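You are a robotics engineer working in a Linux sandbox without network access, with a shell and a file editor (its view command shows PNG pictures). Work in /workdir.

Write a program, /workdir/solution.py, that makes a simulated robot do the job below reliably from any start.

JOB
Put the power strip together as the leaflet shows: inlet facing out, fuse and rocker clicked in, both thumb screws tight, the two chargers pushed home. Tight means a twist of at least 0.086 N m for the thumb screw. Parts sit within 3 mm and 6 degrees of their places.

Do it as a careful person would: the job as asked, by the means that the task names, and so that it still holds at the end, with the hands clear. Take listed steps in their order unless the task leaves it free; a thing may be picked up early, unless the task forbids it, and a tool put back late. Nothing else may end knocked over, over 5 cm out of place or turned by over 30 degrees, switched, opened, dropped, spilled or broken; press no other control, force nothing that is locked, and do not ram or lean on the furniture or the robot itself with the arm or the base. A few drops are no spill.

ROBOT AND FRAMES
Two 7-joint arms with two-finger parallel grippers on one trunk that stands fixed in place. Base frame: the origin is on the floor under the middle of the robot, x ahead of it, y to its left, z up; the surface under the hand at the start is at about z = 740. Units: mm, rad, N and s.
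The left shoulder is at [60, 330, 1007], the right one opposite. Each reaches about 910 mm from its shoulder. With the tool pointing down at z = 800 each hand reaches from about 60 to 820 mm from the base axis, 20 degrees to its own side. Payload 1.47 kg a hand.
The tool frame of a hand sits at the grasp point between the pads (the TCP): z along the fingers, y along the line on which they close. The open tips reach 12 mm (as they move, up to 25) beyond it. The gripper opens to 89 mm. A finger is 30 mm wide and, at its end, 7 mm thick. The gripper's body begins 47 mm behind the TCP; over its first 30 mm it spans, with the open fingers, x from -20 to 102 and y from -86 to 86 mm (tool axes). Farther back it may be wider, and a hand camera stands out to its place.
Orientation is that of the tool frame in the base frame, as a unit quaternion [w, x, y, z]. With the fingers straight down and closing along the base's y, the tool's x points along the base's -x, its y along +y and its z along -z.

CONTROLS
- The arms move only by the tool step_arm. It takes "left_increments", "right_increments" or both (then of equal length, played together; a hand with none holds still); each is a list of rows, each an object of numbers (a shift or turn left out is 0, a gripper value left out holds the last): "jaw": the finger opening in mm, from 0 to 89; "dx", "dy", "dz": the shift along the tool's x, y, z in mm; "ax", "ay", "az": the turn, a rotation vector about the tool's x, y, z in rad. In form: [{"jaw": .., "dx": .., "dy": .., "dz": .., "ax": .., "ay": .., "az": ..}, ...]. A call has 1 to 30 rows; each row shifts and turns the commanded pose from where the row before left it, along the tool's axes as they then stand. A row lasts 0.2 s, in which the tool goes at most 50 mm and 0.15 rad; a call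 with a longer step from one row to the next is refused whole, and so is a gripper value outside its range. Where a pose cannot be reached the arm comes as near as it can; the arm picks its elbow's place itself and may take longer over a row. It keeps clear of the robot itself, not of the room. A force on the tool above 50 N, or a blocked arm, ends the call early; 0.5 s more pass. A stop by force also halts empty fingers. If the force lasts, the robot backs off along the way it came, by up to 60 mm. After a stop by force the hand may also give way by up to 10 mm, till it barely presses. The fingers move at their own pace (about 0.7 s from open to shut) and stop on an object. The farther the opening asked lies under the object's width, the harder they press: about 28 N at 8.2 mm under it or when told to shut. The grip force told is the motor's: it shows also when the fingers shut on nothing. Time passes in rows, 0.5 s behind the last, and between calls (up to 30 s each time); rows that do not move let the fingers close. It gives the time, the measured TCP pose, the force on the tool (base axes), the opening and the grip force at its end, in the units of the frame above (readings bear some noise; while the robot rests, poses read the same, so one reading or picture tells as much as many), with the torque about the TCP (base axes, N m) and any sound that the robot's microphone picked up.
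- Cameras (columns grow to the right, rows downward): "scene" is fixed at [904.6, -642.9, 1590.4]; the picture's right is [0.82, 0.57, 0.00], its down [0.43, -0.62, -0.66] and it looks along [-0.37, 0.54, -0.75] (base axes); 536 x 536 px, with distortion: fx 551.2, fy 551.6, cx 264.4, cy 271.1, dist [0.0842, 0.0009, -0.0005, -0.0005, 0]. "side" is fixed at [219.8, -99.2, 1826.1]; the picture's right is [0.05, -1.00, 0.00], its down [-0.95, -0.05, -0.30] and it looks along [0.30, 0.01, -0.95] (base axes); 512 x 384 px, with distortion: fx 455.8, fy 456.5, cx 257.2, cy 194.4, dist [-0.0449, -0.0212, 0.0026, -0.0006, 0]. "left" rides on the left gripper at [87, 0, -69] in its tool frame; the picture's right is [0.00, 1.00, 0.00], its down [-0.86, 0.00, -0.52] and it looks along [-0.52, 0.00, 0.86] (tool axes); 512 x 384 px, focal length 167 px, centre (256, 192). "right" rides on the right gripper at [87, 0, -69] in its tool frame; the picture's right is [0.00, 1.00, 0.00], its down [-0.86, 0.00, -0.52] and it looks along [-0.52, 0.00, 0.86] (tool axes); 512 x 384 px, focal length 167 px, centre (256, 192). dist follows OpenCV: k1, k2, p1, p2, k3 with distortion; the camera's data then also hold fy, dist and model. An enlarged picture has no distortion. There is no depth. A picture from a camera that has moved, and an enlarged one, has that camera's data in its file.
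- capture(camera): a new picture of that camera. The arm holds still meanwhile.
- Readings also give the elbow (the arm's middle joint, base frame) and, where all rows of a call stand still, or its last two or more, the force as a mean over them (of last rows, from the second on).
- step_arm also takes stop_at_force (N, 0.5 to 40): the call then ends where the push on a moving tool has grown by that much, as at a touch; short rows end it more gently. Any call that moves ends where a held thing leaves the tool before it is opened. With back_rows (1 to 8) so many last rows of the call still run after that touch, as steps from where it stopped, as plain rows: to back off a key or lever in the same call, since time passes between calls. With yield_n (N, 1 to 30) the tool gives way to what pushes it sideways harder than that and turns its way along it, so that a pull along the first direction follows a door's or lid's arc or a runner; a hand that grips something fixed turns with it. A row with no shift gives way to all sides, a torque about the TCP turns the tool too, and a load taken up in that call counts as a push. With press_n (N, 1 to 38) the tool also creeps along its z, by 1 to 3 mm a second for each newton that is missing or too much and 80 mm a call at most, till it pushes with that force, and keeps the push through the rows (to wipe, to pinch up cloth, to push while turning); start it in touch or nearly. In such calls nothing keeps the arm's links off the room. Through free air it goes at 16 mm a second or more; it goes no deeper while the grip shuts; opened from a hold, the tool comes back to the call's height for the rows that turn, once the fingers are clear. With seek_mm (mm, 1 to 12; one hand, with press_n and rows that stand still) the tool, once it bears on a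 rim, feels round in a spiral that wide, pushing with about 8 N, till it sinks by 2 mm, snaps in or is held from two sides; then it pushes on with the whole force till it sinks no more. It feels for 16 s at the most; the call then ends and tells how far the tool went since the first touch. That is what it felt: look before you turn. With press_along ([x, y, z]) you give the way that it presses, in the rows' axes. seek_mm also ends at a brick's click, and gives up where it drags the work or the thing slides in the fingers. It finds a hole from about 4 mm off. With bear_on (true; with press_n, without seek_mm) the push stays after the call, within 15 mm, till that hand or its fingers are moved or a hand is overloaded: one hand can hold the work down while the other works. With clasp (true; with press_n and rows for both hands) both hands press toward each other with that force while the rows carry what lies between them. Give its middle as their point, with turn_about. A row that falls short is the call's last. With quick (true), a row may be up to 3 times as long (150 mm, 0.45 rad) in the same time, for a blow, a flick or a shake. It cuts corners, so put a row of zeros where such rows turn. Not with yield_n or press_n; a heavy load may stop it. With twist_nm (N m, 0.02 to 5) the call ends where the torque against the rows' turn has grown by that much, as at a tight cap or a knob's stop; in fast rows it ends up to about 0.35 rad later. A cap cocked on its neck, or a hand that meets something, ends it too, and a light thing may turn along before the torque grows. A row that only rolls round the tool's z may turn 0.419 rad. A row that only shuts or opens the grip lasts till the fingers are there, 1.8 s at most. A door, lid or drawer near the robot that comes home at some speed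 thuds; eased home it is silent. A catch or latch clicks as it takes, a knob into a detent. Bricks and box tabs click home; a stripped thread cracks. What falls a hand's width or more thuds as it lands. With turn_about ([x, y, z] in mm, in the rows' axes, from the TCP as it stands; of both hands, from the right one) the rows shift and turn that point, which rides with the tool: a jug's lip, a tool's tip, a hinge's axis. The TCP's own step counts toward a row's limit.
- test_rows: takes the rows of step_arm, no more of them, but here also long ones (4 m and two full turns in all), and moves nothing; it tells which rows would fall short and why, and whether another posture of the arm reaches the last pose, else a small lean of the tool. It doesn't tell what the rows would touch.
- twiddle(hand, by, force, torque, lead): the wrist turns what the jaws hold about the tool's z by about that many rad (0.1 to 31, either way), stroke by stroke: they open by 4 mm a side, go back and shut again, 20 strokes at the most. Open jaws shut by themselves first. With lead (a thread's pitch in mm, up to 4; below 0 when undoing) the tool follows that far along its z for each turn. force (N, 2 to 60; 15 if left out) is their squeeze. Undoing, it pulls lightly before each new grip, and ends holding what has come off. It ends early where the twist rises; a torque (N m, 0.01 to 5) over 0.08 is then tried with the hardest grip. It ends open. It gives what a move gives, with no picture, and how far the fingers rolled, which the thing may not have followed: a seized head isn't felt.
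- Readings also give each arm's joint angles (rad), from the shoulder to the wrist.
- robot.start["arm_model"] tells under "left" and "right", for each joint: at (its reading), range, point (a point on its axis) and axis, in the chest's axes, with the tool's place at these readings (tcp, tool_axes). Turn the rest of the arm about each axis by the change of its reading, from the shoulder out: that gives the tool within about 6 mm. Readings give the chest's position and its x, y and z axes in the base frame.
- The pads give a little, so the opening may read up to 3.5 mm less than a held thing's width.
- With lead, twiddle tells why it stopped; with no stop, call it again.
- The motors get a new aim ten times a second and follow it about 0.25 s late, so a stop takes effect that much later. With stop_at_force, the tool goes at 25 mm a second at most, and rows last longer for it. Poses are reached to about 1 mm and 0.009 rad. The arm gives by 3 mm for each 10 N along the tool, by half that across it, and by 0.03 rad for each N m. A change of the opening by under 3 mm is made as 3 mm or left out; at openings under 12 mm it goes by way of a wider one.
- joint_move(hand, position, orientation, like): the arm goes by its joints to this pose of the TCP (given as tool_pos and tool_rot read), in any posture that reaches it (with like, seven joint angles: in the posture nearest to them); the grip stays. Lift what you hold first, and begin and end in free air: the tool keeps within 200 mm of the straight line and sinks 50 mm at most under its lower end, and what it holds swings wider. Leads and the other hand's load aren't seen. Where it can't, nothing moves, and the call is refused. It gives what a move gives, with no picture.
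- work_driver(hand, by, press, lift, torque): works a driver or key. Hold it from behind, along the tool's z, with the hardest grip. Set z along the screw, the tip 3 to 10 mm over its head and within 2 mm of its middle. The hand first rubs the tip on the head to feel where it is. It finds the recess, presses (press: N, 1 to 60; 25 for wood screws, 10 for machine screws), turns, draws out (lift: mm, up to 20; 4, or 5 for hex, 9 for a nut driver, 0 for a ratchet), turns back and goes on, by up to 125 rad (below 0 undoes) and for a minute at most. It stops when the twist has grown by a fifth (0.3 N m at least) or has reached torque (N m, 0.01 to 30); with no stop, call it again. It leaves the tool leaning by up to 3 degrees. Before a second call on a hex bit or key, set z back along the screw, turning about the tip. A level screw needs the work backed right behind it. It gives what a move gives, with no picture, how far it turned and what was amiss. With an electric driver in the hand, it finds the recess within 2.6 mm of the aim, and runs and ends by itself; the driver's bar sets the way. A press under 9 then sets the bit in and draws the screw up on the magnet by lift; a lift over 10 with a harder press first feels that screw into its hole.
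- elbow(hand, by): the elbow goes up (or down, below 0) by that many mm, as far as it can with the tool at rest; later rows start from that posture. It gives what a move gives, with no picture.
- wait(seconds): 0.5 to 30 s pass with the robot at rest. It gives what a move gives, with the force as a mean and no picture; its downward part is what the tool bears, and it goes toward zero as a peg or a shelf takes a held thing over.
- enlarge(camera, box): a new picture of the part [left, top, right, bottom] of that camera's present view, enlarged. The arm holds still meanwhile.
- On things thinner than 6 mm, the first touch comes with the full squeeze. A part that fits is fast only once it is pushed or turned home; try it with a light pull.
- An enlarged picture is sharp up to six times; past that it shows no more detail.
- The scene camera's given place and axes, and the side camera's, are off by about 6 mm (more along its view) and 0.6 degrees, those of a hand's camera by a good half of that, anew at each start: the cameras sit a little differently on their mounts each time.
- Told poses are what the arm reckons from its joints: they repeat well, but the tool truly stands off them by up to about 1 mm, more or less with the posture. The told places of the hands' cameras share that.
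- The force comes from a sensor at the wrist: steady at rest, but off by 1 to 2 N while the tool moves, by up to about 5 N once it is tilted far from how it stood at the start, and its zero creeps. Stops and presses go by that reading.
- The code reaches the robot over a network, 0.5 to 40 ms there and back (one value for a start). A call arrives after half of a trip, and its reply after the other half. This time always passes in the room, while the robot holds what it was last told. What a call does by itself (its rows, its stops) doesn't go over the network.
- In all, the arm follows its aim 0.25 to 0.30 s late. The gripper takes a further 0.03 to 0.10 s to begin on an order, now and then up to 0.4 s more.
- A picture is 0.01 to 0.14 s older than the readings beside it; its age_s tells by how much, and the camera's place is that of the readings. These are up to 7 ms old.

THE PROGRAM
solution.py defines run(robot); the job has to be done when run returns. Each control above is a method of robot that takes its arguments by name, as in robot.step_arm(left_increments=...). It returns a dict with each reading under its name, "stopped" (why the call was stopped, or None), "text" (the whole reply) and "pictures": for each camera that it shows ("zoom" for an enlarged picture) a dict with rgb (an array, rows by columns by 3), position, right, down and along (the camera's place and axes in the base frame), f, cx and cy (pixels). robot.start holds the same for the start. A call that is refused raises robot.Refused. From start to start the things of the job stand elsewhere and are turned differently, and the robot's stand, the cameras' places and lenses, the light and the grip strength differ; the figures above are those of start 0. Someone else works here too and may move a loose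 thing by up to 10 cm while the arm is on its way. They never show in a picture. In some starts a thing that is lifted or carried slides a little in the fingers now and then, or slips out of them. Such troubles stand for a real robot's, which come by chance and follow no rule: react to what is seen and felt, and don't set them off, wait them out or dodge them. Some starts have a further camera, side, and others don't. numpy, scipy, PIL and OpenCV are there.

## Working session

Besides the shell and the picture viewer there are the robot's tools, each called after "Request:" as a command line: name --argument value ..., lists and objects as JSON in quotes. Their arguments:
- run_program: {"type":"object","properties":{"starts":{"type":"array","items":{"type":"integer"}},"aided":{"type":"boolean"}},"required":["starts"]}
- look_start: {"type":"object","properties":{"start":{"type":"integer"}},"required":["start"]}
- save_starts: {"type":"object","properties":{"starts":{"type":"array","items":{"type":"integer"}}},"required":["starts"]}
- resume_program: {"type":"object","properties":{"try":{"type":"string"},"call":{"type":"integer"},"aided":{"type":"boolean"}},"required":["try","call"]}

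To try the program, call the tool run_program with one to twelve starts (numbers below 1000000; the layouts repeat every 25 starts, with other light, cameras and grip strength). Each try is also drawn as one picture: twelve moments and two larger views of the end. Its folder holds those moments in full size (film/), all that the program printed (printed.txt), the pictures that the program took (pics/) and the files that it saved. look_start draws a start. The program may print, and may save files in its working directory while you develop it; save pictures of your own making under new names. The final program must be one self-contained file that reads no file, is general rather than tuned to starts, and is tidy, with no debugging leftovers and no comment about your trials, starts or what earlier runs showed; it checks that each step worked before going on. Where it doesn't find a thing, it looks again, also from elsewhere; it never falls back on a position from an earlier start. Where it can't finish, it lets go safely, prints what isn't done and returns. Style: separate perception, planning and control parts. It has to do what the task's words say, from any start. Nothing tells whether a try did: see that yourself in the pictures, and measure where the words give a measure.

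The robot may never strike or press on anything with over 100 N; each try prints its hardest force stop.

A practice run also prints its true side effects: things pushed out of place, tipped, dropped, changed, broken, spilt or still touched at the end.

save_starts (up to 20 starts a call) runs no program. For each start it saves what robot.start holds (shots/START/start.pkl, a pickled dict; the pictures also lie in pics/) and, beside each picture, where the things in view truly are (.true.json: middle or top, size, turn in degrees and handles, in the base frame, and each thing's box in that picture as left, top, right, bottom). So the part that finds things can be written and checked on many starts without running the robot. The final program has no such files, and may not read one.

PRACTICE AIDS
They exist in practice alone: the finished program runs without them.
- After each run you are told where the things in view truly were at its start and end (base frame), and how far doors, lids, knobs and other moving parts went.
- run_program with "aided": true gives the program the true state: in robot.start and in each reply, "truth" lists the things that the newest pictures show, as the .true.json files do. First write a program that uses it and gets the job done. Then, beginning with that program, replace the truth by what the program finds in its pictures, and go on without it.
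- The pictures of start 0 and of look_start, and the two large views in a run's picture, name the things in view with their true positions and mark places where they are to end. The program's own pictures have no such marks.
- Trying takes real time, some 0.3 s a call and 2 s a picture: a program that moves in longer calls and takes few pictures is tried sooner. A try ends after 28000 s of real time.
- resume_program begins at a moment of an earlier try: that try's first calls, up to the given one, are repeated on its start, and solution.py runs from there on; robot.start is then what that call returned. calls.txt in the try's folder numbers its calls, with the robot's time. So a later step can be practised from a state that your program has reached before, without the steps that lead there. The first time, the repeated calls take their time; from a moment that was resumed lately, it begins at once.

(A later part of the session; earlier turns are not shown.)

```bash
cd /workdir && cat src/00_head.py src/10_shape.py src/20_parts.py
```

```text
"""Assembles the power strip in the order of its leaflet.

Models      the shapes of the parts, the fixtures and the hand, and where each part belongs
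Perception  finds things by colour in the hand cameras' pictures and fits the models to their edges
Planning    chooses hand, grip and posture, with stops on the table where one grip won't do
Control     guarded moves, and picking, seating, pressing and screwing, each with its checks

Lengths are in mm and angles in rad. A pose is a 4 x 4 matrix, in the base frame unless told otherwise.
"""
import itertools
from dataclasses import dataclass, replace
from functools import cached_property, lru_cache

import cv2
import numpy as np
from scipy.spatial.transform import Rotation

HANDS = ("left", "right")
X, Y, Z = np.eye(3)
DEG = np.pi / 180


# ======================================================================================================================
# Geometry
# ======================================================================================================================

def turn(vector):
    """The rotation matrix of a rotation vector."""
    return cv2.Rodrigues(np.asarray(vector, float))[0]


def turn_vector(matrix):
    return Rotation.from_matrix(matrix).as_rotvec()


def frame(rotation=None, origin=(0, 0, 0)):
    pose = np.eye(4)
    if rotation is not None:
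        pose[:3, :3] = rotation
    pose[:3, 3] = origin
    return pose


def inverse(pose):
    return frame(pose[:3, :3].T, -pose[:3, :3].T @ pose[:3, 3])


def carry(pose, points):
    """Points given in a pose's own axes, as seen from outside."""
    return np.asarray(points) @ pose[:3, :3].T + pose[:3, 3]


def shifted(pose, by):
    return frame(pose[:3, :3], pose[:3, 3] + by)


def swung(pose, vector, pivot):
    """The pose turned by a rotation vector about a point."""
    rotation = turn(vector)
    return frame(rotation, pivot - rotation @ pivot) @ pose


def nudged(pose, step):
    """The pose shifted by step[:3] and turned about its origin by step[3:]."""
    return frame(turn(step[3:]) @ pose[:3, :3], pose[:3, 3] + step[:3])


def offset(pose, origin):
    """The step that nudges origin into pose."""
    return np.r_[pose[:3, 3] - origin[:3, 3], turn_vector(pose[:3, :3] @ origin[:3, :3].T)]


def length(vectors):
    return np.linalg.norm(vectors, axis=-1)


def unit(vectors):
    return vectors / np.maximum(length(vectors), 1e-9)[..., None]


def dot(a, b):
    return (a * b).sum(-1)


def heading(vector):
    return np.arctan2(vector[1], vector[0])


def spread(low, high, spacing):
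    """The middles of equal pieces, no longer than spacing, of a range."""
    count = max(1, int(np.ceil((high - low) / spacing)))
    return low + (np.arange(count) + 0.5) * (high - low) / count


def within(values, low, high):
    return (values > low) & (values < high)


def some_of(count, most):
    """Indices of a fair sample."""
    return np.random.default_rng(0).permutation(count)[:most]


def aligning(a, b):
    """The least rotation vector that takes the direction a to the direction b."""
    axis = np.cross(a, b)
    return unit(axis if length(axis) > 1e-9 else np.cross(a, X + 1e-6 * Y)) * np.arctan2(length(axis), dot(a, b))


# ======================================================================================================================
# Models
# ======================================================================================================================

@dataclass
class Solid:
    """A box or an upright cylinder. A hollow one is cut out of the solid that it lies in."""
    low: np.ndarray
    high: np.ndarray
    colour: str
    round: bool = False
    hollow: bool = False
    bevel: float = 0.0


def box(x, y, z, colour, **more):
    """Each extent is a range, or a half size about zero."""
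    ranges = np.array([sorted(e) if np.ndim(e) else (-e, e) for e in (x, y, z)], float)
    return Solid(ranges[:, 0], ranges[:, 1], colour, **more)


def rod(x, y, radius, z, colour, **more):
    return box(around(x, radius), around(y, radius), z, colour, round=True, **more)


def around(middle, half):
    return middle - half, middle + half


def mirrored(axis, *solids):
    """The solids and their mirror images along an axis."""
    return [*solids, *(replace(s, low=np.where(axis, -s.high, s.low), high=np.where(axis, -s.low, s.high))
                       for s in solids)]


def corners_of(extent):
    return np.array(list(itertools.product(*zip(extent.low, extent.high))))


class Shape:
    """A union of solids, with samples of its edges and of its faces."""

    def __init__(self, solids, spacing=1.5, printed_outline=()):
        self.solids, self.spacing, self.printed_outline = solids, spacing, np.array(printed_outline)
        low = np.array([s.low + 0.45 * s.bevel for s in solids])
        high = np.array([s.high - 0.45 * s.bevel for s in solids])
        self.middles, self.halves = np.float32((low + high) / 2), np.float32((high - low) / 2)
        self.round = np.array([s.round for s in solids])
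        self.signs = np.array([-1 if s.hollow else 1 for s in solids], np.float32)
        self.low, self.high = np.min([s.low for s in solids], 0), np.max([s.high for s in solids], 0)
        self.corners = corners_of(self)
        self.radius = length(self.corners).max()

    @cached_property
    def edges(self):
        """Rows of a point, a tangent, the normals of the two faces there and the radius that joins them."""
        rows = []
        for solid in self.solids:
            middle, half = (solid.low + solid.high) / 2, (solid.high - solid.low) / 2
            radius = half[0] if solid.round else solid.bevel
            for i, j, k in ((2, 0, 1),) if solid.round else ((0, 1, 2), (1, 2, 0), (2, 0, 1)):
                for a, b in itertools.product((1, -1), repeat=2) if not (solid.hollow and radius) else ():
                    tangent, first, second = np.eye(3)[[i, j, k]] * [[1], [a], [b]]
                    corner = middle + first * (half[j] - radius) + second * (half[k] - radius)
                    rows += [np.r_[corner + s * tangent, tangent, first, second, radius, radius + solid.bevel]
                             for s in spread(solid.bevel - half[i], half[i] - solid.bevel, self.spacing)]
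            for angle in spread(0, 2 * np.pi, min(self.spacing / half[0], 0.5)) if solid.round else ():
                out = np.array([np.cos(angle), np.sin(angle), 0])
                rows += [np.r_[middle + (half - 0.35 * solid.bevel) * (out + cap), np.cross(Z, out), out, cap, 0,
                               solid.bevel] for cap in (Z, -Z)]
        rows = np.array(rows)
        quarters = np.array([self.colour_at(rows[:, :3] + 0.07 * (a * rows[:, 6:9] + b * rows[:, 9:12]))
                             for a, b in itertools.product((1, -1), repeat=2)])
        filled = (quarters != "").sum(0)
        two_colours = np.array([len(set(colours) - {""}) > 1 for colours in quarters.T])
        rows = list(rows[(rows[:, 13] > 0) | (filled == 1) | (two_colours & (filled < 4)), :13])
        for start, end in zip(self.printed_outline, np.roll(self.printed_outline, -1, 0)):
            rows += [np.r_[start + s * unit(end - start), unit(end - start), Z, Z, 0]
                     for s in spread(0, length(end - start), self.spacing)]
        return np.array(rows)

    @cached_property
    def faces(self):
        """Points of the surface, with their normals and colours."""
        rows, spacing = [], 2 * self.spacing
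        for solid in self.solids:
            middle, half = (solid.low + solid.high) / 2, (solid.high - solid.low) / 2
            sign, inner = -1 if solid.hollow else 1, half - solid.bevel
            for i, side in itertools.product((2,) if solid.round else range(3), (1, -1)):
                steps = [[side * half[k]] if k == i else spread(-inner[k], inner[k], spacing) for k in range(3)]
                rows += [(*(middle + p), *(sign * side * np.eye(3)[i]), solid.bevel)
                         for p in itertools.product(*steps) if not solid.round or length(p[:2]) < 0.9 * half[0]]
            for angle in spread(0, 2 * np.pi, min(spacing / half[0], 0.8)) if solid.round else ():
                out = np.array([np.cos(angle), np.sin(angle), 0])
                rows += [(*(middle + half * out + z * Z), *(sign * out), solid.bevel)
                         for z in spread(-inner[2], inner[2], spacing)]
        points, normals, bevel = np.split(np.array(rows), (3, 6), axis=1)
        colours = self.colour_at(points - (0.05 + 0.45 * bevel) * normals)
        bare = (colours != "") & (self.colour_at(points + 0.05 * normals) == "")
        return points[bare], normals[bare], colours[bare]

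    @cached_property
    def points(self):
        edges = self.edges[:, :3] + self.edges[:, 12:] * unit(self.edges[:, 6:9] + self.edges[:, 9:12])
        return np.vstack([edges, self.faces[0]])

    def colour_at(self, points):
        """The colour of the material at each point, "" in the air."""
        scaled = np.abs(points[:, None] - self.middles) / self.halves
        inside = (scaled.max(2) < 1) & (~self.round | (length(scaled[..., :2]) < 1))
        names = np.array([s.colour for s in self.solids])
        return np.where(inside @ self.signs > 0, names[(inside & (self.signs > 0)).argmax(1)], "")

    def gap_to(self, points, most):
        """The least distance, if under most, from the points to the shape with its hollows filled."""
        points = np.float32(points[((points > self.low - most) & (points < self.high + most)).all(1)])
        x, y, z = (np.abs(points[:, i] - self.middles[:, i, None]) for i in range(3))
        x[self.round], y[self.round] = np.hypot(x[self.round], y[self.round]), 0
        squares = sum(np.maximum(away - self.halves[:, i, None], 0) ** 2 for i, away in enumerate((x, y, z)))
        return float(np.sqrt(squares.min(initial=most ** 2)))

    def hides(self, points, eye, grown):
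        """Whether material, grown by so much, lies between each point and the eye."""
        halves = np.maximum(self.halves + grown * self.signs[:, None], 0.01).T[..., None]
        start = np.float32(eye - self.middles).T[..., None] / halves
        way = np.float32(points - eye).T[:, None] / halves + 1e-9
        enter, leave = (-np.sign(way) - start) / way, (np.sign(way) - start) / way
        enter, leave = np.maximum(enter.max(0), 0), np.minimum(leave.min(0), 1)
        start, way = start[:2, self.round], way[:2, self.round]
        nearest = -(start * way).sum(0) / (way ** 2).sum(0)
        half_chord = np.sqrt(np.maximum(1 - ((start + nearest * way) ** 2).sum(0), 0) / (way ** 2).sum(0))
        enter[self.round] = np.maximum(enter[self.round], nearest - half_chord)
        leave[self.round] = np.minimum(leave[self.round], nearest + half_chord)
        return self.signs @ np.maximum(leave - enter, 0) * length(points - eye) > 0.1

    def edges_facing(self, eye):
        """Points and tangents of the sharp edges, and of the outlines of the rounded ones."""
        points, tangents, first, second, radius = np.split(self.edges, (3, 6, 9, 12), axis=1)
        sight = eye - points - dot(eye - points, tangents)[:, None] * tangents
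        sine = np.minimum(radius / length(sight)[:, None], 1)
        rows = [np.hstack([points, tangents])[radius[:, 0] == 0]]
        for side in (1, -1):
            out = radius * (side * np.sqrt(1 - sine ** 2) * unit(np.cross(tangents, sight)) + sine * unit(sight))
            rows.append(np.hstack([points + out, tangents])[(dot(out, first) > 0) & (dot(out, second) > 0)])
        return np.split(np.vstack(rows), 2, axis=1)


@dataclass(eq=False)
class Kind:
    """A kind of thing. A part's z points up as it is fitted, and its x runs along the strip, away from the inlet."""
    name: str
    shape: Shape
    colour: str                 # the one it is spotted by
    rests: tuple = (Z,)         # which of its directions may point up when it lies free, the likeliest first
    symmetry: int = 1           # how many turns about its z leave it as it was
    pinches: tuple = ()         # boxes whose opposite faces the pads may take, each with the axis across them
    reversible: bool = False    # whether it is the same upside down

    @cached_property
    def twins(self):
        turns = [turn(Z * 2 * np.pi * k / self.symmetry) for k in range(self.symmetry)]
        return np.array([frame(t) for t in turns + [t @ turn(np.pi * X) for t in turns if self.reversible]])


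def pinches(x, y, z, axes):
    return tuple((box(x, y, z, ""), "xyz".index(axis)) for axis in axes)


def charger(colour):
    solids = [box(12.8, 18, (2, 32), colour, bevel=3.8), rod(0, 0, 17.9, (-15.2, 2), colour, bevel=1.0),
              *mirrored(Y, rod(0, 9.5, 2, (-32, -15.2), "steel", bevel=0.8))]
    return Kind(colour + " charger", Shape(solids), colour, (unit(X - 0.176 * Z), Y, -Z), 2,
                pinches(9, 18, (5, 29), "y") + pinches(12.8, 14, (5, 29), "x"))


TABLE = 740
FLOOR = 6
SOCKETS = (-30, 16, 62, 108)
POSTS = (-126, 145)
ROUND = 24

BASE = Kind("base", Shape([
    box(178, 47, (-8, 0), "wood"), *mirrored(X, box((160, 172), 20, (0, 8), "wood")),
    *mirrored(X, *mirrored(Y, box((100, 150), (29.2, 41), (0, 8), "wood"))),
    box(160, 29, (0, FLOOR), "white"), box((-160, -157), 22.55, (FLOOR, 12), "white"),
    box((153.7, 160), 22.55, (FLOOR, 12), "white"), box((153.7, 156.3), 22.55, (12, 16.2), "white"),
    box((-132.05, -130.5), 15.7, (FLOOR, 12.4), "white"),
    box(around(-76, 13.7), 17.7, (FLOOR, 13.1), "white"), box(around(-76, 11.5), 15.5, (FLOOR, 13.1), "", hollow=True),
    box((-56.65, -54.45), 15.3, (FLOOR, 11.2), "white"), box((132.45, 134.65), 15.3, (FLOOR, 11.2), "white"),
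    *(solid for x in POSTS for solid in (rod(x, 0, 4.2, (FLOOR, 30.3), "white"), rod(x, 0, 4.2, (30.3, 42), "yellow"),
                                         rod(x, 0, 2.2, (31, 42), "", hollow=True))),
    *mirrored(Y, box(160, (22.55, 29), (FLOOR, 12), "white"), box(156.3, (22.55, 25.4), (12, 16.2), "white"),
              box((-156.3, -153.7), (16.2, 22.55), (12, 16.2), "white"),
              box((-157, -132.05), (13.5, 15.7), (FLOOR, 12.4), "white"),
              box((-54.45, 132.45), (3.6, 5.5), (FLOOR, 11.2), "white"),
              box((-54.45, 132.45), (13.45, 15.3), (FLOOR, 11.2), "white"),
              *(box(around(x, 1.5), (15.3, 22.55), (FLOOR, 13.1), "white") for x in range(-53, 132, 46)),
              box(around(-104, 5.9), around(12, 2.85), (FLOOR, 21.4), "yellow"),
              box(around(-104, 3.9), around(12, 2.85), (16.8, 21.4), "", hollow=True),
              box(around(-104, 4), (16.6, 18.5), (FLOOR, 20.1), "white"))], 2.5), "white")
RACK = Kind("rack", Shape([
    box(100, 104, (0, 8), "wood"), box((-100, -44), 104, (8, 22.5), "wood"),
    *mirrored(Y, *(box(around(x + side, 2.25), around(76, 7.9), (8, 12.2), "wood")
                   for x in (-10, 34, 80) for side in (-6.65, 6.65)))], 2.5), "wood")
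CRADLE = Kind("cradle", Shape([box(14, 11, (0, 12), "wood"), box(3.9, 11, (9.7, 12), "", hollow=True)]), "wood",
              symmetry=2)
LEAFLET = Kind("leaflet", Shape([box((0, 20), 220, (0, 330), "white")], 7), "white")
LEAFLET_LEAN = 20 * DEG

BAR = Kind("earth bar", Shape([box(93, 3, (-9.5, -6.5), "copper"), box(6.75, 1.3, (-6.5, 9.5), "copper")]), "copper",
           (Z, unit(Y - 0.105 * Z)), 2, pinches(6.75, 1.3, (-6.5, 9.5), "yx"))
RAIL = Kind("rail", Shape([box(93, 3.45, (-10, -7), "yellow"),
                           *mirrored(X, *(box((x + 2.7 * side, x + 4.25 * side), 3.45, (-7, 10), "yellow")
                                          for x in (23, 69) for side in (1, -1)))]), "yellow",
            (Z, Y), 2, pinches(around(23, 4.25), 3.45, (-7, 10), "yx"))
FUSE = Kind("fuse", Shape([rod(0, 0, 2.85, 10, "white"), *mirrored(Z, rod(0, 0, 3.15, (10, 16), "steel"))], 1), "white",
            (X,), ROUND, pinches(0.5, 3.15, 16, "y") + pinches(2.5, 2.5, 16, "z"), reversible=True)
SWITCH = Kind("switch block", Shape([box(10.85, 14.85, (-19, 13.2), "blue"), box(2.93, 4.9, (13.2, 19), "white")]), "blue",
              (Z, X, Y), 2, pinches(11, 15, (-19, 13.2), "xy"))
INLET = Kind("inlet", Shape([box(11.86, 12.87, 12.5, "black")],
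                            printed_outline=[(x, y, 12.52) for x, y in (
                                (-8.3, 0), (1, 7.6), (1, 2.85), (8.3, 2.85), (8.3, -2.85), (1, -2.85), (1, -7.6))]),
             "black", (Z,), 1, pinches(12, 13, 12.5, "xy"))
CUP = Kind("socket cup", Shape([box(20.82, 21.82, (2, 18), "grey"), rod(0, 0, 19, (5.8, 18), "", hollow=True),
                                *mirrored(Y, rod(0, 9.5, 2.83, (2, 5.8), "", hollow=True),
                                          box(20.82, (19, 21.82), (-18, 2), "grey"))]), "grey",
           (Z, X, Y, -Z), 2, pinches(21, 22, 18, "y") + pinches(21, 22, (2, 18), "x"))
COVER = Kind("cover", Shape([box(160, 29, 16.5, "white"), box(157, 26, (-16.5, 14), "", hollow=True),
                             box(around(-76, 9.6), 13.8, (14, 16.5), "", hollow=True),
                             *(rod(x, 0, 2.5, (14, 16.5), "", hollow=True) for x in POSTS),
                             *(rod(x, 0, 19.2, (14, 16.5), "", hollow=True) for x in SOCKETS)], 2.5), "white",
             pinches=pinches(16, 29, 16.5, "y"))
ROCKER = Kind("rocker", Shape([box(9, 13, 8, "red", bevel=1.1)]), "red", (Z,), 2, pinches(9, 13, 8, "xy"))
SCREW = Kind("thumb screw", Shape([rod(0, 0, 8.9, (0, 12), "black", bevel=0.9),
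                                   rod(0, 0, 1.95, (-12, 0), "steel", bevel=0.3)], 1), "black",
             (X, -Z), ROUND, pinches(1.5, 8.9, (1, 11), "y"))
GREEN_CHARGER, YELLOW_CHARGER = charger("green"), charger("yellow")

WIDEST = 89
FINGER_AXES = frame(np.array([X, Z, -Y]).T)
CAMERA_IN_TOOL = frame(turn(-31.13 * DEG * Y) @ turn(90 * DEG * Z), (87, 0, -69))


def fingertip(opening):
    """How far the tips reach past the TCP: the fingers swing on links."""
    return np.sqrt(55 ** 2 - (opening / 2 - 9.035) ** 2) - 30.04


def plate(half, end, radius, z):
    """A layer of a finger, with its two rounded corners."""
    return [box(half, (end - 39, end - radius), z, "black"), box(half - radius, (end - radius, end), z, "black"),
            *mirrored(X, rod(half - radius, end - radius, radius, z, "black"))]


def finger_shape(opening):
    """Both fingers as the camera sees them, in FINGER_AXES."""
    tip, face = fingertip(opening), opening / 2
    return Shape(mirrored(Z, *plate(14.62, tip - 1.49, 2.8, (face, face + 2)),
                          *plate(15.86, tip, 4.16, (face + 2, face + 6.93)),
                          *plate(7.8, tip - 8.35, 5.6, (face + 6.93, face + 13.9))))


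@lru_cache(maxsize=None)
def hand_shape(shut, opened, with_camera=True):
    """The room that a hand takes while it goes between two openings, in FINGER_AXES."""
    tip, back, inner, outer = fingertip(shut), fingertip(opened), shut / 2, opened / 2
    camera = [box((70, 103), (-102, -60), 17, "black"), box((38, 70), (-128, -90), 8, "black")] if with_camera else []
    return Shape([*mirrored(Z, *plate(15.9, tip, 4.2, (inner, outer + 7)),
                            box(8, (back - 40, tip - 8), (inner, outer + 14), "black"),
                            box(14, (back - 53, tip - 38), (inner, outer + 24), "black"),
                            box(14, (back - 95, tip - 53), (6, outer + 42), "black")),
                  box(24, (-80, -46), 54, "white"), box(38, (-200, -80), 54, "white"),
                  box((-57, -30), (-122, -79), 17, "black"), *camera])
```

```bash
cd /workdir && cat src/30_vision.py
```

```text
# ======================================================================================================================
# Perception
# ======================================================================================================================

EDGE_DIRECTIONS = 8
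TABLE_RGB = np.array([92, 115, 92], np.float32)
COLOURS = {
    "table": lambda r, b, light: (np.hypot(r + 0.21, b + 0.21) < 0.1) & (light > -1.2),
    "wood": lambda r, b, light: within(r, 0.08, 0.43) & within(b, -0.72, -0.28),
    "copper": lambda r, b, light: (r > 0.41) & within(r + b, -0.3, 0.15),
    "yellow": lambda r, b, light: (r > -0.12) & (r + b < -0.48) & (b < -0.55),
    "red": lambda r, b, light: r + b > 0.17,
    "blue": lambda r, b, light: (b - r > 0.25) & (b > 0.05),
    "green": lambda r, b, light: (r < -0.38) & (b < -0.26),
    "grey": lambda r, b, light: within(r + b, -0.26, 0.03) & within(r - b, -0.17, -0.012) & (light > -1.3),
    "white": lambda r, b, light: within(r + b, -0.26, 0.05) & within(r - b, 0.06, 0.26) & (light > -0.45),
    "black": lambda r, b, light: within(r + b, -0.27, 0.1) & within(r - b, -0.02, 0.18) & (light < -0.2),
    "steel": lambda r, b, light: within(r + b, -0.3, 0.08) & within(r - b, -0.04, 0.2) & (light > -0.8),
}


@dataclass
class Estimate:
    """A pose, the covariance of a nudge of it, and how well the picture bears it out (0 to 1)."""
    pose: np.ndarray
    covariance: np.ndarray
    edges: float = 0.0
    colour: float = 0.0
    seen: float = 0.0

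    @property
    def score(self):
        return self.edges * (0.25 + 0.75 * self.colour)


def covariance_of(shift, degrees):
    return np.diag(np.r_[np.ones(3) * shift, np.ones(3) * degrees * DEG] ** 2)


class Picture:
    """A hand camera's picture, its geometry, and the edges and colours in it."""

    def __init__(self, raw, tool, camera_in_tool, balance):
        self.rgb, self.balance = np.ascontiguousarray(raw["rgb"]), balance
        self.size = np.array(self.rgb.shape[1::-1])
        self.focal, self.centre = raw["f"], np.array([raw["cx"], raw["cy"]]) - 0.5
        self.tool, self.pose = tool, tool @ camera_in_tool
        self.eye = self.pose[:3, 3]
        self.smooth = cv2.GaussianBlur(self.rgb.astype(np.float32), (0, 0), 0.8)
        self.obstacles = []
        self._masks = {}

    def project(self, points):
        local = (points - self.eye) @ self.pose[:3, :3]
        return self.centre + self.focal * local[..., :2] / np.maximum(local[..., 2:], 1)

    def on_level(self, pixels, height):
        """Where the pixels' rays reach a height."""
        slopes = (np.asarray(pixels) - self.centre) / self.focal
        rays = slopes @ self.pose[:3, :2].T + self.pose[:3, 2]
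        return self.eye + rays * (height - self.eye[2]) / np.minimum(rays[..., 2:], -0.01)

    def scale_at(self, point):
        """Pixels per mm."""
        return self.focal / max((point - self.eye) @ self.pose[:3, 2], 1)

    def contains(self, pixels, margin=3):
        return ((pixels >= margin) & (pixels < self.size - 1 - margin)).all(-1)

    def hidden(self, points, obstacles):
        """Whether each point lies behind one of these shapes, each given with its pose and a margin."""
        hidden = np.zeros(len(points), bool)
        for shape, pose, grown in obstacles:
            hidden |= shape.hides(carry(inverse(pose), points), carry(inverse(pose), self.eye), grown)
        return hidden

    def shows(self, points):
        return self.contains(self.project(points)) & ~self.hidden(points, self.obstacles)

    def flow(self, points, pivot):
        """How the points' pixels move with a nudge about the pivot: points x 2 x 6."""
        moves = np.concatenate([np.broadcast_to(np.eye(3), (len(points), 3, 3)),
                                np.cross(np.eye(3), (points - pivot)[:, None])], 1)
        return (self.project(points[:, None] + 1e-4 * moves) - self.project(points)[:, None]).swapaxes(1, 2) * 1e4

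    def outline(self, shape, pose, most):
        """A shape's visible edge points, their pixels and normals, and the share of its edges that they are."""
        points, tangents = shape.edges_facing(carry(inverse(pose), self.eye))
        ahead, points = carry(pose, points + tangents), carry(pose, points)
        pixels = self.project(points)
        along, inside = self.project(ahead) - pixels, self.contains(pixels)
        index = np.flatnonzero(inside & (length(np.cross(ahead - points, unit(points - self.eye))) > 0.3))
        index = index[some_of(len(index), most)]
        bare = index[~self.hidden(points[index], [(shape, pose, -0.01)])]
        index = bare[self.shows(points[bare])]
        return (points[index], pixels[index], unit(along[index])[:, ::-1] * [1, -1],
                inside.mean() * len(index) / max(len(bare), 1))

    def surface(self, shape, pose, most):
        points, normals, colours = shape.faces
        facing = dot(normals, unit(carry(inverse(pose), self.eye) - points)) > 0.35
        points = carry(pose, points)
        index = np.flatnonzero(facing & self.contains(self.project(points)))
        index = index[some_of(len(index), most)]
        index = index[~self.hidden(points[index], [(shape, pose, -0.01), *self.obstacles])]
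        return points[index], colours[index]

    def silhouette(self, solids, pose, grown):
        mask = np.zeros(self.rgb.shape[:2], np.uint8)
        for solid in solids:
            corners = corners_of(replace(solid, low=solid.low - grown, high=solid.high + grown))
            cv2.fillConvexPoly(mask, cv2.convexHull(np.int32(np.rint(self.project(carry(pose, corners))))), 1)
        return mask > 0

    def edges_across(self, pixels, normals, reach):
        """Places and strengths (0 to 1) of the edges met along each normal, to a fraction of a pixel."""
        steps = np.arange(-reach - 2, reach + 3)
        grid = pixels[:, None] + steps[:, None] * normals[:, None]
        beside = (normals[:, ::-1] * [1, -1])[:, None]
        profile = sum(cv2.remap(self.smooth, (grid + k * beside).astype(np.float32), None, cv2.INTER_LINEAR,
                                borderMode=cv2.BORDER_REPLICATE) for k in (-2, 0, 2)) / 3
        slope = length(profile[:, 2:] - profile[:, :-2]) / 2
        before, at, after = slope[:, :-2], slope[:, 1:-1], slope[:, 2:]
        peak = (at >= before) & (at > after)
        places = steps[2:-2] + peak * 0.5 * (before - after) / np.minimum(before - 2 * at + after, -1e-6)
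        return places, peak * at ** 2 / (at ** 2 + 40)

    @cached_property
    def edge_distances(self):
        """For each direction, every pixel's distance to the nearest edge of about that direction."""
        levels = cv2.GaussianBlur(np.sqrt(self.smooth + 8) * 40, (0, 0), 0.7)
        dx, dy = cv2.Sobel(levels, cv2.CV_32F, 1, 0), cv2.Sobel(levels, cv2.CV_32F, 0, 1)
        low = 30 + 1.5 * np.median(np.hypot(dx[::4, ::4], dy[::4, ::4]))
        rows, columns = np.nonzero(cv2.Canny(dx.astype(np.int16), dy.astype(np.int16), low, 1.5 * low, L2gradient=True))
        doubled = np.angle(((dx[rows, columns] + 1j * dy[rows, columns]) ** 2).sum(1))
        distances = np.empty((EDGE_DIRECTIONS, *self.rgb.shape[:2]), np.float32)
        for k in range(EDGE_DIRECTIONS):
            alike = np.cos(doubled - 2 * np.pi * k / EDGE_DIRECTIONS) > 0.68
            blank = np.ones(self.rgb.shape[:2], np.uint8)
            blank[rows[alike], columns[alike]] = 0
            distances[k] = np.minimum(cv2.distanceTransform(blank, cv2.DIST_L2, 3), 99)
        return distances

    def _indices(self, pixels):
        whole = np.clip(np.rint(pixels), 0, self.size - 1).astype(np.int32)
        return whole[..., 1], whole[..., 0]

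    def edge_support(self, pixels, normals, tolerance):
        """The share of the points (second last axis) that lie on edges of their own direction."""
        directions = np.rint(heading(normals.T) / np.pi * EDGE_DIRECTIONS).astype(int) % EDGE_DIRECTIONS
        distances = self.edge_distances[(directions, *self._indices(pixels))]
        return np.clip(1.5 - distances / tolerance, 0, 1).mean(-1)

    def colour_support(self, pixels, colours):
        """The share of the points (second last axis) that have their colour; small patches count for more."""
        rows, columns = self._indices(pixels)
        names, counts = np.unique(colours, return_counts=True)
        shares = [self.mask(name)[rows[..., colours == name], columns[..., colours == name]].mean(-1) for name in names]
        return np.average(shares, axis=0, weights=np.sqrt(counts))

    @cached_property
    def tints(self):
        """Logs of red over green, of blue over green and of the brightness over the table's."""
        red, green, blue = cv2.split(np.log(cv2.blur(self.smooth, (3, 3)) * self.balance + 6))
        return red - green, blue - green, np.maximum(np.maximum(red, green), blue) - np.log(TABLE_RGB[1] + 6)

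    def mask(self, colour):
        if colour not in self._masks:
            self._masks[colour] = COLOURS[colour](*self.tints)
        return self._masks[colour]


def search(picture, shape, poses, radius, plane=(X, Y), keep=3):
    """Slides each pose within a plane to where it suits the picture best, and gives the best few."""
    found = []
    for pose in poses:
        edges, _, normals, seen = picture.outline(shape, pose, 220)
        faces, colours = picture.surface(shape, pose, 80)
        if len(edges) < 8 or not len(faces):
            continue
        points = np.vstack([edges, faces])
        pixels = picture.project(points).astype(np.float32)
        flows = np.array([picture.project(points + axis) - pixels for axis in plane], np.float32)
        scale, span, best = picture.scale_at(edges.mean(0)), radius, np.zeros(2)
        while True:
            pitch = max(span / 5, 1.5 / scale)
            steps = pitch * np.arange(-np.ceil(span / pitch), np.ceil(span / pitch) + 1)
            shifts = best + np.stack(np.meshgrid(steps, steps), -1).reshape(-1, 2)
            moved = pixels + np.tensordot(shifts.astype(np.float32), flows, 1)
            scores = (picture.edge_support(moved[:, :len(edges)], normals, max(2.5, 0.7 * pitch * scale))
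                      * (0.25 + picture.colour_support(moved[:, len(edges):], colours)))
            best, span = shifts[scores.argmax()], pitch
            if pitch * scale < 2:
                break
        found.append((scores.max() * seen ** 0.25, shifted(pose, best @ plane)))
    return [pose for _, pose in sorted(found, key=lambda item: -item[0])[:keep]]


def fit(picture, shape, pose, prior, reaches=(6, 4, 3, 2)):
    """Draws the shape's edges onto the picture's, from a pose nearby, weighed against a prior estimate."""
    prior_weight = np.linalg.inv(prior.covariance)
    for reach in reaches:
        points, pixels, normals, seen = picture.outline(shape, pose, 900)
        if len(points) < 8:
            return Estimate(prior.pose, prior.covariance)
        places, strengths = picture.edges_across(pixels, normals, reach)
        slopes = np.einsum("ni,nij->nj", normals, picture.flow(points, pose[:3, 3]))
        pull, step = prior_weight @ offset(prior.pose, pose), np.zeros(6)
        for blur in np.geomspace(0.5 * reach, 0.3 * reach, 4):
            odds = strengths * np.exp(-0.5 * ((places - (slopes @ step)[:, None]) / blur) ** 2)
            total = odds.sum(1) + 1e-9
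            weighted = slopes.T * (total / (total + 0.3) * min(1.5, 120 / len(points)))
            weight = weighted @ slopes + prior_weight
            step = np.linalg.solve(weight, weighted @ (dot(odds, places) / total) + pull)
        pose = nudged(pose, step)
    faces, colours = picture.surface(shape, pose, 300)
    return Estimate(pose, np.linalg.inv(weight), seen=seen,
                    edges=picture.edge_support(pixels + normals * (slopes @ step)[:, None], normals, 1.6),
                    colour=picture.colour_support(picture.project(faces), colours) if len(faces) else 0.0)


def best_fit(picture, shape, poses, radius, covariance, plane=(X, Y), keep=3):
    """The best of the fits that begin within a radius of these poses."""
    fits = [fit(picture, shape, pose, Estimate(pose, covariance))
            for pose in search(picture, shape, poses, radius, plane, keep)]
    return max(fits, key=lambda estimate: estimate.score, default=Estimate(poses[0], covariance))


class Camera:
    """A hand's camera. It learns its place on the hand from pictures of the fingers."""

    def __init__(self, robot, arm):
        self.robot, self.arm = robot, arm
        self.in_tool, self.doubt = CAMERA_IN_TOOL, covariance_of(6, 0.6)
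        self.told_offsets = []
        self.balance = np.ones(3, np.float32)

    def picture_from(self, raw):
        """The told place of the camera is steadier than the tool's readings, so the tool's pose is taken from it."""
        axes = Rotation.from_matrix(np.array([raw["right"], raw["down"], raw["along"]]).T).as_matrix()
        told = frame(axes, raw["position"])
        self.told_offsets.append(offset(inverse(self.arm.pose) @ told, CAMERA_IN_TOOL))
        tool = told @ inverse(nudged(CAMERA_IN_TOOL, np.median(self.told_offsets, 0)))
        picture = Picture(raw, tool, self.in_tool, self.balance)
        opening = round(self.arm.opening)
        picture.obstacles = [(hand_shape(opening, opening, with_camera=False), tool @ FINGER_AXES, 0.6)]
        return picture

    def _enlarge(self, centre, zoom):
        half = np.array([256, 192]) / zoom
        centre = np.clip(centre, half, (512, 384) - half)
        reply = self.robot.enlarge(camera=self.arm.hand, box=np.r_[centre - half, centre + half].tolist())
        return reply["pictures"]["zoom"]

    def picture(self, centre, zoom):
        return self.picture_from(self._enlarge(centre, zoom))

    def panorama(self):
        """The view ahead of the fingers, put together from four enlarged pictures."""
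        tiles = [[self._enlarge((column, row), 256 / 88) for column in (168, 344)] for row in (66, 198)]
        rgb = np.vstack([np.hstack([tile["rgb"] for tile in row]) for row in tiles])
        return self.picture_from({**tiles[0][0], "rgb": rgb})

    def faces(self, point):
        x, y, z = carry(inverse(self.arm.pose @ self.in_tool), point)
        return abs(x) < 1.3 * z and -1.05 * z < y < 0.7 * z

    def picture_of(self, points, margin, least_zoom=1.0):
        """A picture as large as will hold the points, with a margin in mm around them."""
        local = carry(inverse(self.arm.pose @ self.in_tool), np.reshape(points, (-1, 3)))
        scale = 167.4 / np.maximum(local[:, 2:], 20)
        low = np.maximum(((local[:, :2] - margin) * scale).min(0), (-256, -192))
        high = np.minimum(((local[:, :2] + margin) * scale).max(0), (256, 120))
        zoom = np.clip(((512, 384) / np.maximum(high - low, 1)).min(), least_zoom, 6)
        return self.picture((low + high) / 2 + (256, 192), zoom)

    def learn_colours(self, picture):
        """Takes the table, the commonest greenish colour, as the reference."""
        pixels = picture.smooth[::3, ::3].reshape(-1, 3)
        tints = np.log((pixels[:, ::2] + 6) / (pixels[:, 1:2] + 6))
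        greenish = (tints.sum(1) < -0.25) & (tints.max(1) < -0.03)
        self.balance = TABLE_RGB / np.median(pixels[greenish], 0)

    def learn_place(self, picture):
        """Corrects the camera's place by where the fingers show. Tells whether they were made out."""
        shape, expected = finger_shape(self.arm.opening), picture.tool @ FINGER_AXES
        picture.obstacles = []
        axes = np.kron(np.eye(2), picture.tool[:3, :3])
        prior = Estimate(expected, axes @ self.doubt @ axes.T)
        leeway = min(2.5 * np.sqrt(self.doubt[:3, :3].trace()), 12)
        poses = [shifted(expected, depth * picture.pose[:3, 2]) for depth in spread(-leeway, leeway, 2)]
        seen = max((fit(picture, shape, pose, prior)
                    for pose in search(picture, shape, poses, leeway, picture.pose[:3, :2].T)),
                   key=lambda estimate: estimate.edges, default=prior)
        if seen.edges < 0.3:
            return False
        self.in_tool = FINGER_AXES @ inverse(seen.pose) @ picture.pose
        self.doubt = axes.T @ seen.covariance @ axes
        return True
```

```bash
cd /workdir && cat src/40_scene.py dev/off.py dev/t_scan.py dev/data.py
```

```text
FIXTURES = (BASE, RACK, CRADLE, LEAFLET)
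COUNTS = {BASE: 1, RACK: 1, COVER: 1, CUP: 4, GREEN_CHARGER: 1, YELLOW_CHARGER: 1, SWITCH: 1, RAIL: 2, BAR: 1, INLET: 1,
          ROCKER: 1, CRADLE: 1, SCREW: 2, FUSE: 1}
DULL = ("white", "grey", "black")
LIKELY, CERTAIN = 0.36, 0.68
LYING_FLAT = covariance_of((5, 5, 0.4), (0.1, 0.1, 6))
LYING_ANYHOW = covariance_of(4, 5)


@dataclass(eq=False)
class Thing:
    kind: Kind
    pose: np.ndarray
    score: float = 1.0
    seated: bool = False

    @property
    def position(self):
        return self.pose[:3, 3]

    @property
    def points(self):
        return carry(self.pose, self.kind.shape.points)

    @property
    def loose(self):
        return not self.seated and self.kind not in FIXTURES

    def encloses(self, point):
        return within(carry(inverse(self.pose), point), self.kind.shape.low - 1, self.kind.shape.high + 1).all()


def resting(kind, rotation, place, level):
    """The pose in which a thing so turned lies on a level."""
    return frame(rotation, (*place[:2], level - (kind.shape.points @ rotation[2]).min()))


def nearest_rest(kind, rotation):
    ups = np.array([rotation @ twin[:3, :3] @ up for up in kind.rests for twin in kind.twins])
    return turn(aligning(ups[ups[:, 2].argmax()], Z)) @ rotation


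def footprints(kind, up, points):
    """The rotations and places in which a thing, with this side up, covers most of the points on the table."""
    cell, laid = max(2.0, kind.shape.radius / 40), turn(aligning(up, Z))
    coloured = np.vstack([corners_of(s) for s in kind.shape.solids if s.colour == kind.colour]) @ laid.T
    middle, size = (coloured.max(0) + coloured.min(0)) / 2, np.ptp(coloured, axis=0)
    half_turn = kind.reversible or (kind.symmetry > 1 and abs(up[2]) == 1)
    found = []
    for yaw in spread(0, np.pi if half_turn else 2 * np.pi, min(5 / kind.shape.radius, 0.26)):
        local = points[:, :2] @ turn(yaw * Z)[:2, :2] / cell
        origin = local.min(0) - 2
        cells = np.int32(np.rint(local - origin))
        counts = np.zeros(cells.max(0) + 3, np.float32)
        np.add.at(counts, tuple(cells.T), 1)
        counts = cv2.boxFilter(counts, -1, np.int32(size[1::-1] / cell / 2 + 0.5) * 2 + 1, normalize=False,
                               borderType=cv2.BORDER_CONSTANT)
        best = np.argwhere(counts > 0.97 * counts.max())
        best = best[length(best - best.mean(0)).argmin()]
        found.append((counts.max(), turn(yaw * Z) @ laid, turn(yaw * Z) @ (np.r_[(best + origin) * cell, 0] - middle)))
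    most = max(count for count, _, _ in found)
    return [(rotation, place) for count, rotation, place in sorted(found, key=lambda f: -f[0]) if count > 0.72 * most]


class Scene:
    """What is known of the table and the things on it."""

    def __init__(self):
        self.things = []
        self.table_low, self.table_high = np.full(2, np.inf), np.full(2, -np.inf)
        self.white_borders = np.empty((0, 3))

    def of_kind(self, kind):
        return [thing for thing in self.things if thing.kind is kind]

    def missing(self):
        return [kind for kind, count in COUNTS.items() if len(self.of_kind(kind)) < count]

    def levels(self, kind, place, radius):
        """The heights of the table and of the fixed tops on it near a place, in rising order."""
        levels = {TABLE}
        for thing in self.things if kind not in FIXTURES else ():
            if not thing.loose and length(thing.position[:2] - place[:2]) < thing.kind.shape.radius + radius:
                points, normals, _ = thing.kind.shape.faces
                tops = carry(thing.pose, points[normals @ thing.pose[2, :3] > 0.99])
                near = length(tops[:, :2] - place[:2]) < radius + 1.45 * thing.kind.shape.spacing
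                levels |= set(tops[near, 2].round(1))
        return np.array(sorted(levels))

    def close_up(self, camera, points, margin, without=()):
        """A picture of the points, told what else may stand before them."""
        picture = camera.picture_of(points, margin)
        middle = np.mean(points, 0)
        picture.obstacles += [(thing.kind.shape, thing.pose, -1.0) for thing in self.things
                              if thing not in without and thing.kind not in (RACK, CRADLE, LEAFLET)
                              and thing.kind.shape.gap_to(carry(inverse(thing.pose), middle)[None], 99) < 99]
        return picture

    def learn_table(self, picture):
        """Widens the table's known bounds by the largest patch of its colour."""
        mask = cv2.morphologyEx(np.uint8(picture.mask("table")), cv2.MORPH_OPEN, np.ones((7, 7)))
        contours = cv2.findContours(mask, cv2.RETR_EXTERNAL, cv2.CHAIN_APPROX_NONE)[0]
        if contours:
            border = picture.on_level(max(contours, key=cv2.contourArea)[:, 0], TABLE)[:, :2]
            low, high = np.percentile(border, (2, 98), axis=0)
            self.table_low, self.table_high = np.minimum(self.table_low, low), np.maximum(self.table_high, high)

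    def unexplained(self, picture, kind):
        """The pixels of a kind's colour that neither the hand nor a known thing accounts for."""
        hand, hand_pose, _ = picture.obstacles[0]
        fingers = [solid for solid in hand.solids if solid.high[1] > -40]
        mask = picture.mask(kind.colour) & ~picture.silhouette(fingers, hand_pose, 1)
        for thing in self.things:
            if thing.kind is not kind or thing.score > CERTAIN or thing.seated:
                solids = [s for s in thing.kind.shape.solids
                          if s.colour == kind.colour or thing.kind is LEAFLET or (thing.loose and kind.colour in DULL)]
                mask &= ~picture.silhouette(solids, thing.pose, 2)
        return cv2.morphologyEx(np.uint8(mask), cv2.MORPH_OPEN, np.ones((3, 3)))

    def likeliest_blob(self, picture, kind, tried):
        """The pixels of the patch on the table that comes nearest to such a thing in size."""
        mask = self.unexplained(picture, kind) * ~tried
        labels = cv2.connectedComponents(cv2.dilate(mask, np.ones((5, 5))))[1]
        pixels, labels, blobs = np.c_[columns, rows], labels[rows, columns], []
        usual = min((kind.shape.faces[2] == kind.colour).sum() * kind.shape.spacing ** 2,
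                    np.prod(np.sort(kind.shape.high - kind.shape.low)[1:]))
        for label in np.flatnonzero(np.bincount(labels) > 20):
            blob = pixels[labels == label]
            middle = picture.on_level(blob.mean(0), TABLE + 10)
            size = len(blob) / picture.scale_at(middle) ** 2 / usual
            if within(size, 0.15, 7) and within(middle[:2], self.table_low - 15, self.table_high + 15).all():
                blobs.append((abs(np.log(size)), blob))
        return min(blobs, key=lambda item: item[0], default=(0, None))[1]

    def refit(self, picture, kind, pose, radius):
        """Fits a thing near a pose, at any height it may lie at: flat, unless the picture shows that it isn't."""
        def lowered(start, rotation, level):
            sight = start[:3, 3] - picture.eye
            height = resting(kind, rotation, start[:3, 3], level)[2, 3]
            return frame(rotation, picture.eye + sight * (height - picture.eye[2]) / sight[2])

        levels = self.levels(kind, pose[:3, 3], kind.shape.radius)
        poses = [pose] + [lowered(pose, pose[:3, :3], level) for level in np.arange(TABLE, levels[-1] + 4, 7.5)]
        free = best_fit(picture, kind.shape, poses, radius, LYING_ANYHOW)
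        level = levels[np.abs(levels - carry(free.pose, kind.shape.points)[:, 2].min()).argmin()]
        pose = lowered(free.pose, nearest_rest(kind, free.pose[:3, :3]), level)
        flat = fit(picture, kind.shape, pose, Estimate(pose, LYING_FLAT))
        apart = offset(flat.pose, free.pose)
        agree = apart @ np.linalg.solve(free.covariance + covariance_of(0.4, 0.2), apart) < 12
        return flat if agree or flat.edges > free.edges or kind in FIXTURES else free

    def identify(self, camera, picture, kind, blob):
        """Looks closely at a patch and fits the thing to it, in each way that it may lie."""
        best, close = None, None
        level = self.levels(kind, picture.on_level(blob.mean(0), TABLE + 10), 0)[-1]
        doubtful = [thing for thing in self.of_kind(kind) if thing.score <= CERTAIN]
        for up in kind.rests:
            heights = kind.shape.faces[0] @ up
            points = picture.on_level(blob[some_of(len(blob), 1500)], level + np.median(heights) - heights.min())
            poses = [resting(kind, rotation, place, level) for rotation, place in footprints(kind, up, points)]
            close = close or self.close_up(camera, carry(poses[0], kind.shape.corners), 14, doubtful)
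            estimate = best_fit(close, kind.shape, poses, 8 + kind.shape.radius / 12, LYING_ANYHOW, keep=4)
            best = estimate if best is None or estimate.score > best.score else best
            if best.score > CERTAIN + 0.1:
                break
        return self.refit(close, kind, best.pose, 3) if best.score > 0.6 * LIKELY else best

    def add(self, kind, estimate):
        """Keeps the likeliest of a kind, and of things in one place."""
        new = Thing(kind, estimate.pose, estimate.score * estimate.seen ** 0.3)
        rivals = [thing for thing in self.things if not thing.seated and thing.loose == new.loose
                  and (thing.encloses(new.position) or new.encloses(thing.position))]
        if len(set(self.of_kind(kind)) - set(rivals)) == COUNTS[kind]:
            rivals.append(min(self.of_kind(kind), key=lambda thing: thing.score + thing.seated))
        if all(rival.score < new.score and not rival.seated for rival in rivals):
            self.things = [thing for thing in self.things if thing not in rivals] + [new]

    def follow(self, camera, thing):
        """Measures a thing anew if it is in view, and forgets it if it has gone. Tells whether it was seen."""
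        if not camera.faces(thing.position):
            return False
        picture = self.close_up(camera, carry(thing.pose, thing.kind.shape.corners), 12, [thing])
        if picture.outline(thing.kind.shape, thing.pose, 200)[3] < 0.5:
            return False
        estimate = self.refit(picture, thing.kind, thing.pose, 9)
        if estimate.score < max(LIKELY - 0.06, 0.55 * thing.score):
            self.things.remove(thing)
            return False
        thing.pose, thing.score = estimate.pose, estimate.score
        return True

    def scan(self, camera):
        """Looks over the camera's view for what is missing or in doubt, and measures anew what lies loose there."""
        picture, known = camera.panorama(), [thing for thing in self.things if thing.loose]
        self.learn_table(picture)
        for kind, count in COUNTS.items():
            for thing in self.of_kind(kind):
                if thing in known and length(thing.position[:2] - picture.eye[:2]) < 220:
                    self.follow(camera, thing)
            tried = np.zeros(picture.rgb.shape[:2], bool)
            for _ in range(count + 3):
                sure = sum(thing.score > CERTAIN or thing.seated for thing in self.of_kind(kind))
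                blob = self.likeliest_blob(picture, kind, tried) if sure < count else None
                if blob is None:
                    break
                estimate = self.identify(camera, picture, kind, blob)
                covered = picture.silhouette(kind.shape.solids, estimate.pose, 2.5)
                tried |= covered
                if estimate.score < 0.6 * LIKELY or covered[blob[:, 1], blob[:, 0]].mean() < 0.15:
                    tried[blob[:, 1], blob[:, 0]] = True
                if estimate.score > LIKELY and estimate.seen > 0.45:
                    self.add(kind, estimate)
        self.find_leaflet(picture)

    def find_leaflet(self, picture):
        """Its foot is the longest straight border, facing the robot, between the table and a large white patch."""
        self.things = [thing for thing in self.things if thing.kind is not LEAFLET]
        white = cv2.morphologyEx(self.unexplained(picture, LEAFLET), cv2.MORPH_CLOSE, np.ones((9, 9)))
        white = cv2.morphologyEx(white, cv2.MORPH_OPEN, np.ones((25, 25)))
        rows, columns = np.nonzero(cv2.dilate(white, np.ones((9, 9))) * picture.mask("table"))
        self.white_borders = np.unique(np.vstack(
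            [self.white_borders, np.rint(picture.on_level(np.c_[columns, rows], TABLE) / 4) * 4]), axis=0)
        points = self.white_borders[within(self.white_borders[:, 0] - self.table_low[0], 250, 600)]
        for thing in self.of_kind(COVER):
            points = points[(np.abs(carry(inverse(thing.pose), points)) > COVER.shape.high + 12)[:, :2].any(1)]
        lines = [(yaw, points[np.abs(ahead - at) < 5]) for yaw in np.arange(-40, 41) * DEG
                 for ahead in [points @ turn(yaw * Z)[:, 0]] for at in np.unique(np.rint(ahead / 4) * 4)]
        yaw, foot = max(lines, key=lambda line: len(line[1]), default=(0, ()))
        if len(foot) > 40:
            middle = np.percentile(foot, (2, 98), axis=0).mean(0)
            self.things.append(Thing(LEAFLET, frame(turn(yaw * Z) @ turn(LEAFLET_LEAN * Y), middle)))


# offline helpers: loads src/*, fake robot over the survey mosaics
import glob,pickle,time,sys,os
for _f in sorted(glob.glob('/workdir/src/*.py')): exec(compile(open(_f).read(),_f,'exec'))
exec(open('/workdir/dev/data.py').read())
from types import SimpleNamespace as NS
np.set_printoptions(precision=2,suppress=True,linewidth=200);cv2.setNumThreads(1)
def mosaic(fs):
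    r=[rawpic(f) for f in fs];d=dict(r[0]);im=np.zeros((1518,2024,3),'u1')
    for t in r:
        x,y=round(d['cx']-t['cx']),round(d['cy']-t['cy']);im[y:y+384,x:x+512]=t['rgb']
    d['rgb']=im;return d
def tool_of(raw): return frame(Rotation.from_matrix(np.array([raw["right"], raw["down"], raw["along"]]).T).as_matrix(),raw['position'])@inverse(CAMERA_IN_TOOL)
class Fake:
    def __init__(s,start):
        s.z=zooms(f'006_start{start}');s.cams={h:Camera(s,NS(hand=h,opening=88.8,pose=None)) for h in HANDS};s.n=0
    def calibrate(s):
        out=[]
        for h,i,w in(('right',68,33),('left',103,102)):
            c=s.cams[h];raw=rawpic(s.z[w]);c.arm.pose=tool_of(raw);c.learn_colours(c.picture_from(raw))
            raw=rawpic(s.z[i]);c.arm.pose=tool_of(raw);out.append(c.learn_place(c.picture_from(raw)))
        return out
    def at(s,k):
        i=17*k+(k>3);s.m=mosaic(s.z[i:i+16]);c=s.cams['right' if k<4 else 'left'];c.arm.pose=tool_of(s.m);return c
    def enlarge(s,camera,box):
        s.n+=1;m=s.m;z=512/(box[2]-box[0]);d=dict(m,f=m['f']*z/6,cx=(256-box[0])*z,cy=(192-box[1])*z);k=6/z
        im=cv2.GaussianBlur(m['rgb'],(0,0),.35*k) if k>1.5 else m['rgb']
        d['rgb']=cv2.warpAffine(im,np.array([[k,0,m['cx']-.5-k*(d['cx']-.5)],[0,k,m['cy']-.5-k*(d['cy']-.5)]]),(512,384),flags=cv2.INTER_LINEAR|cv2.WARP_INVERSE_MAP,borderValue=(128,64,128))
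        return {'pictures':{'zoom':d}}
def overlay(p,items,sc=1):
    im=cv2.resize(p.rgb[:,:,::-1],None,fx=sc,fy=sc,interpolation=cv2.INTER_CUBIC if sc>1 else cv2.INTER_AREA)
    for sh,T,*lab in items:
        P,uv,n,_=p.outline(sh,T,900)
        for u,nn in zip(uv,n): cv2.circle(im,tuple(np.round(((u+.5)*sc-.5)*8).astype(int)),6,(0,255,0) if p.edge_support(u[None],nn[None],1.6)>.5 else (0,0,255),-1,cv2.LINE_AA,3)
        if lab and len(uv): cv2.putText(im,lab[0],tuple(np.int32(np.clip(uv.min(0)*sc,12,999))),0,.45,(0,255,255),1,cv2.LINE_AA)
    return im
def tile(ims,cols,name='/workdir/v/a.png'):
    ims=list(ims)
    while len(ims)%cols: ims.append(np.zeros_like(ims[0]))
    cv2.imwrite(name,np.vstack([np.hstack(ims[i:i+cols]) for i in range(0,len(ims),cols)]))
KIND_OF={'copper earth bar':BAR,'brass contact rail':RAIL,'mains inlet':INLET,'switch block':SWITCH,'socket cup':CUP,'strip cover':COVER,'cartridge fuse':FUSE,'red rocker':ROCKER,'thumb screw':SCREW,'green charger':GREEN_CHARGER,'yellow charger':YELLOW_CHARGER}
exec(open('/workdir/dev/off.py').read())
ims=[]
for st in map(int,sys.argv[1:]):
    F=Fake(st);F.calibrate();sc=Scene();t0=time.time();pans=[]
    for k in (0,1,2,3,4,5): c=F.at(k);sc.scan(c);pans.append(c.panorama())
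    msg=[]
    for t in truth(st):
        K=KIND_OF[t['name']];th=min(sc.of_kind(K),key=lambda a:length(a.position-t['centre']),default=None)
        if th is None: msg.append(f'MISS {K.name} {t["centre"]}');continue
        d=th.position-t['centre'];per=360/K.symmetry;dy=(heading(th.pose[:3,0])/DEG-t['yaw']+per/2)%per-per/2 if K.rests[0] is Z else 0;tl=np.arccos(th.pose[2,2])/DEG-t.get('tilt',0) if K is not FUSE else 0
        if length(d)>3.5 or abs(dy)>2.5 or abs(tl)>4 or th.score<.45: msg.append(f'{K.name} {d} yaw {dy:.0f} tilt {tl:.0f} s {th.score:.2f}')
    print(st,f'{time.time()-t0:.0f}s',F.n,[(a.kind.name,*a.position[:2].round().tolist(),round(heading(a.pose[:3,0])/DEG),round(float(a.score),2)) for a in sc.things if a.kind in(LEAFLET,BASE)],msg)
    pickle.dump(([(a.kind.name,a.pose,a.score) for a in sc.things],sc.table_low,sc.table_high),open(f'/workdir/d2/scene{st}.pkl','wb'))
    tile([overlay(p,[(a.kind.shape,a.pose,f'{a.score:.2f}') for a in sc.things],.5) for p in pans],3,f'/workdir/v/scan{st}.png')
import glob,json,cv2,numpy as np
STARTS=(101,228,354,406,532,659,712,840,916,1017,1120,1224)
def rawpic(f):
    d=json.load(open(f[:-4]+'.json'));d['rgb']=cv2.imread(f)[:,:,::-1].copy();d['file']=f;return d
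def zooms(run): return sorted(glob.glob(f'/workdir/runs/{run}/pics/*_zoom.png'))
def truth(s):
    th={}
    for f in glob.glob(f'/workdir/shots/{s%25}/pics/*.true.json'):
        for t in json.load(open(f))['things']: th[(t['name'],tuple(t['centre']))]=t
    return list(th.values())
```

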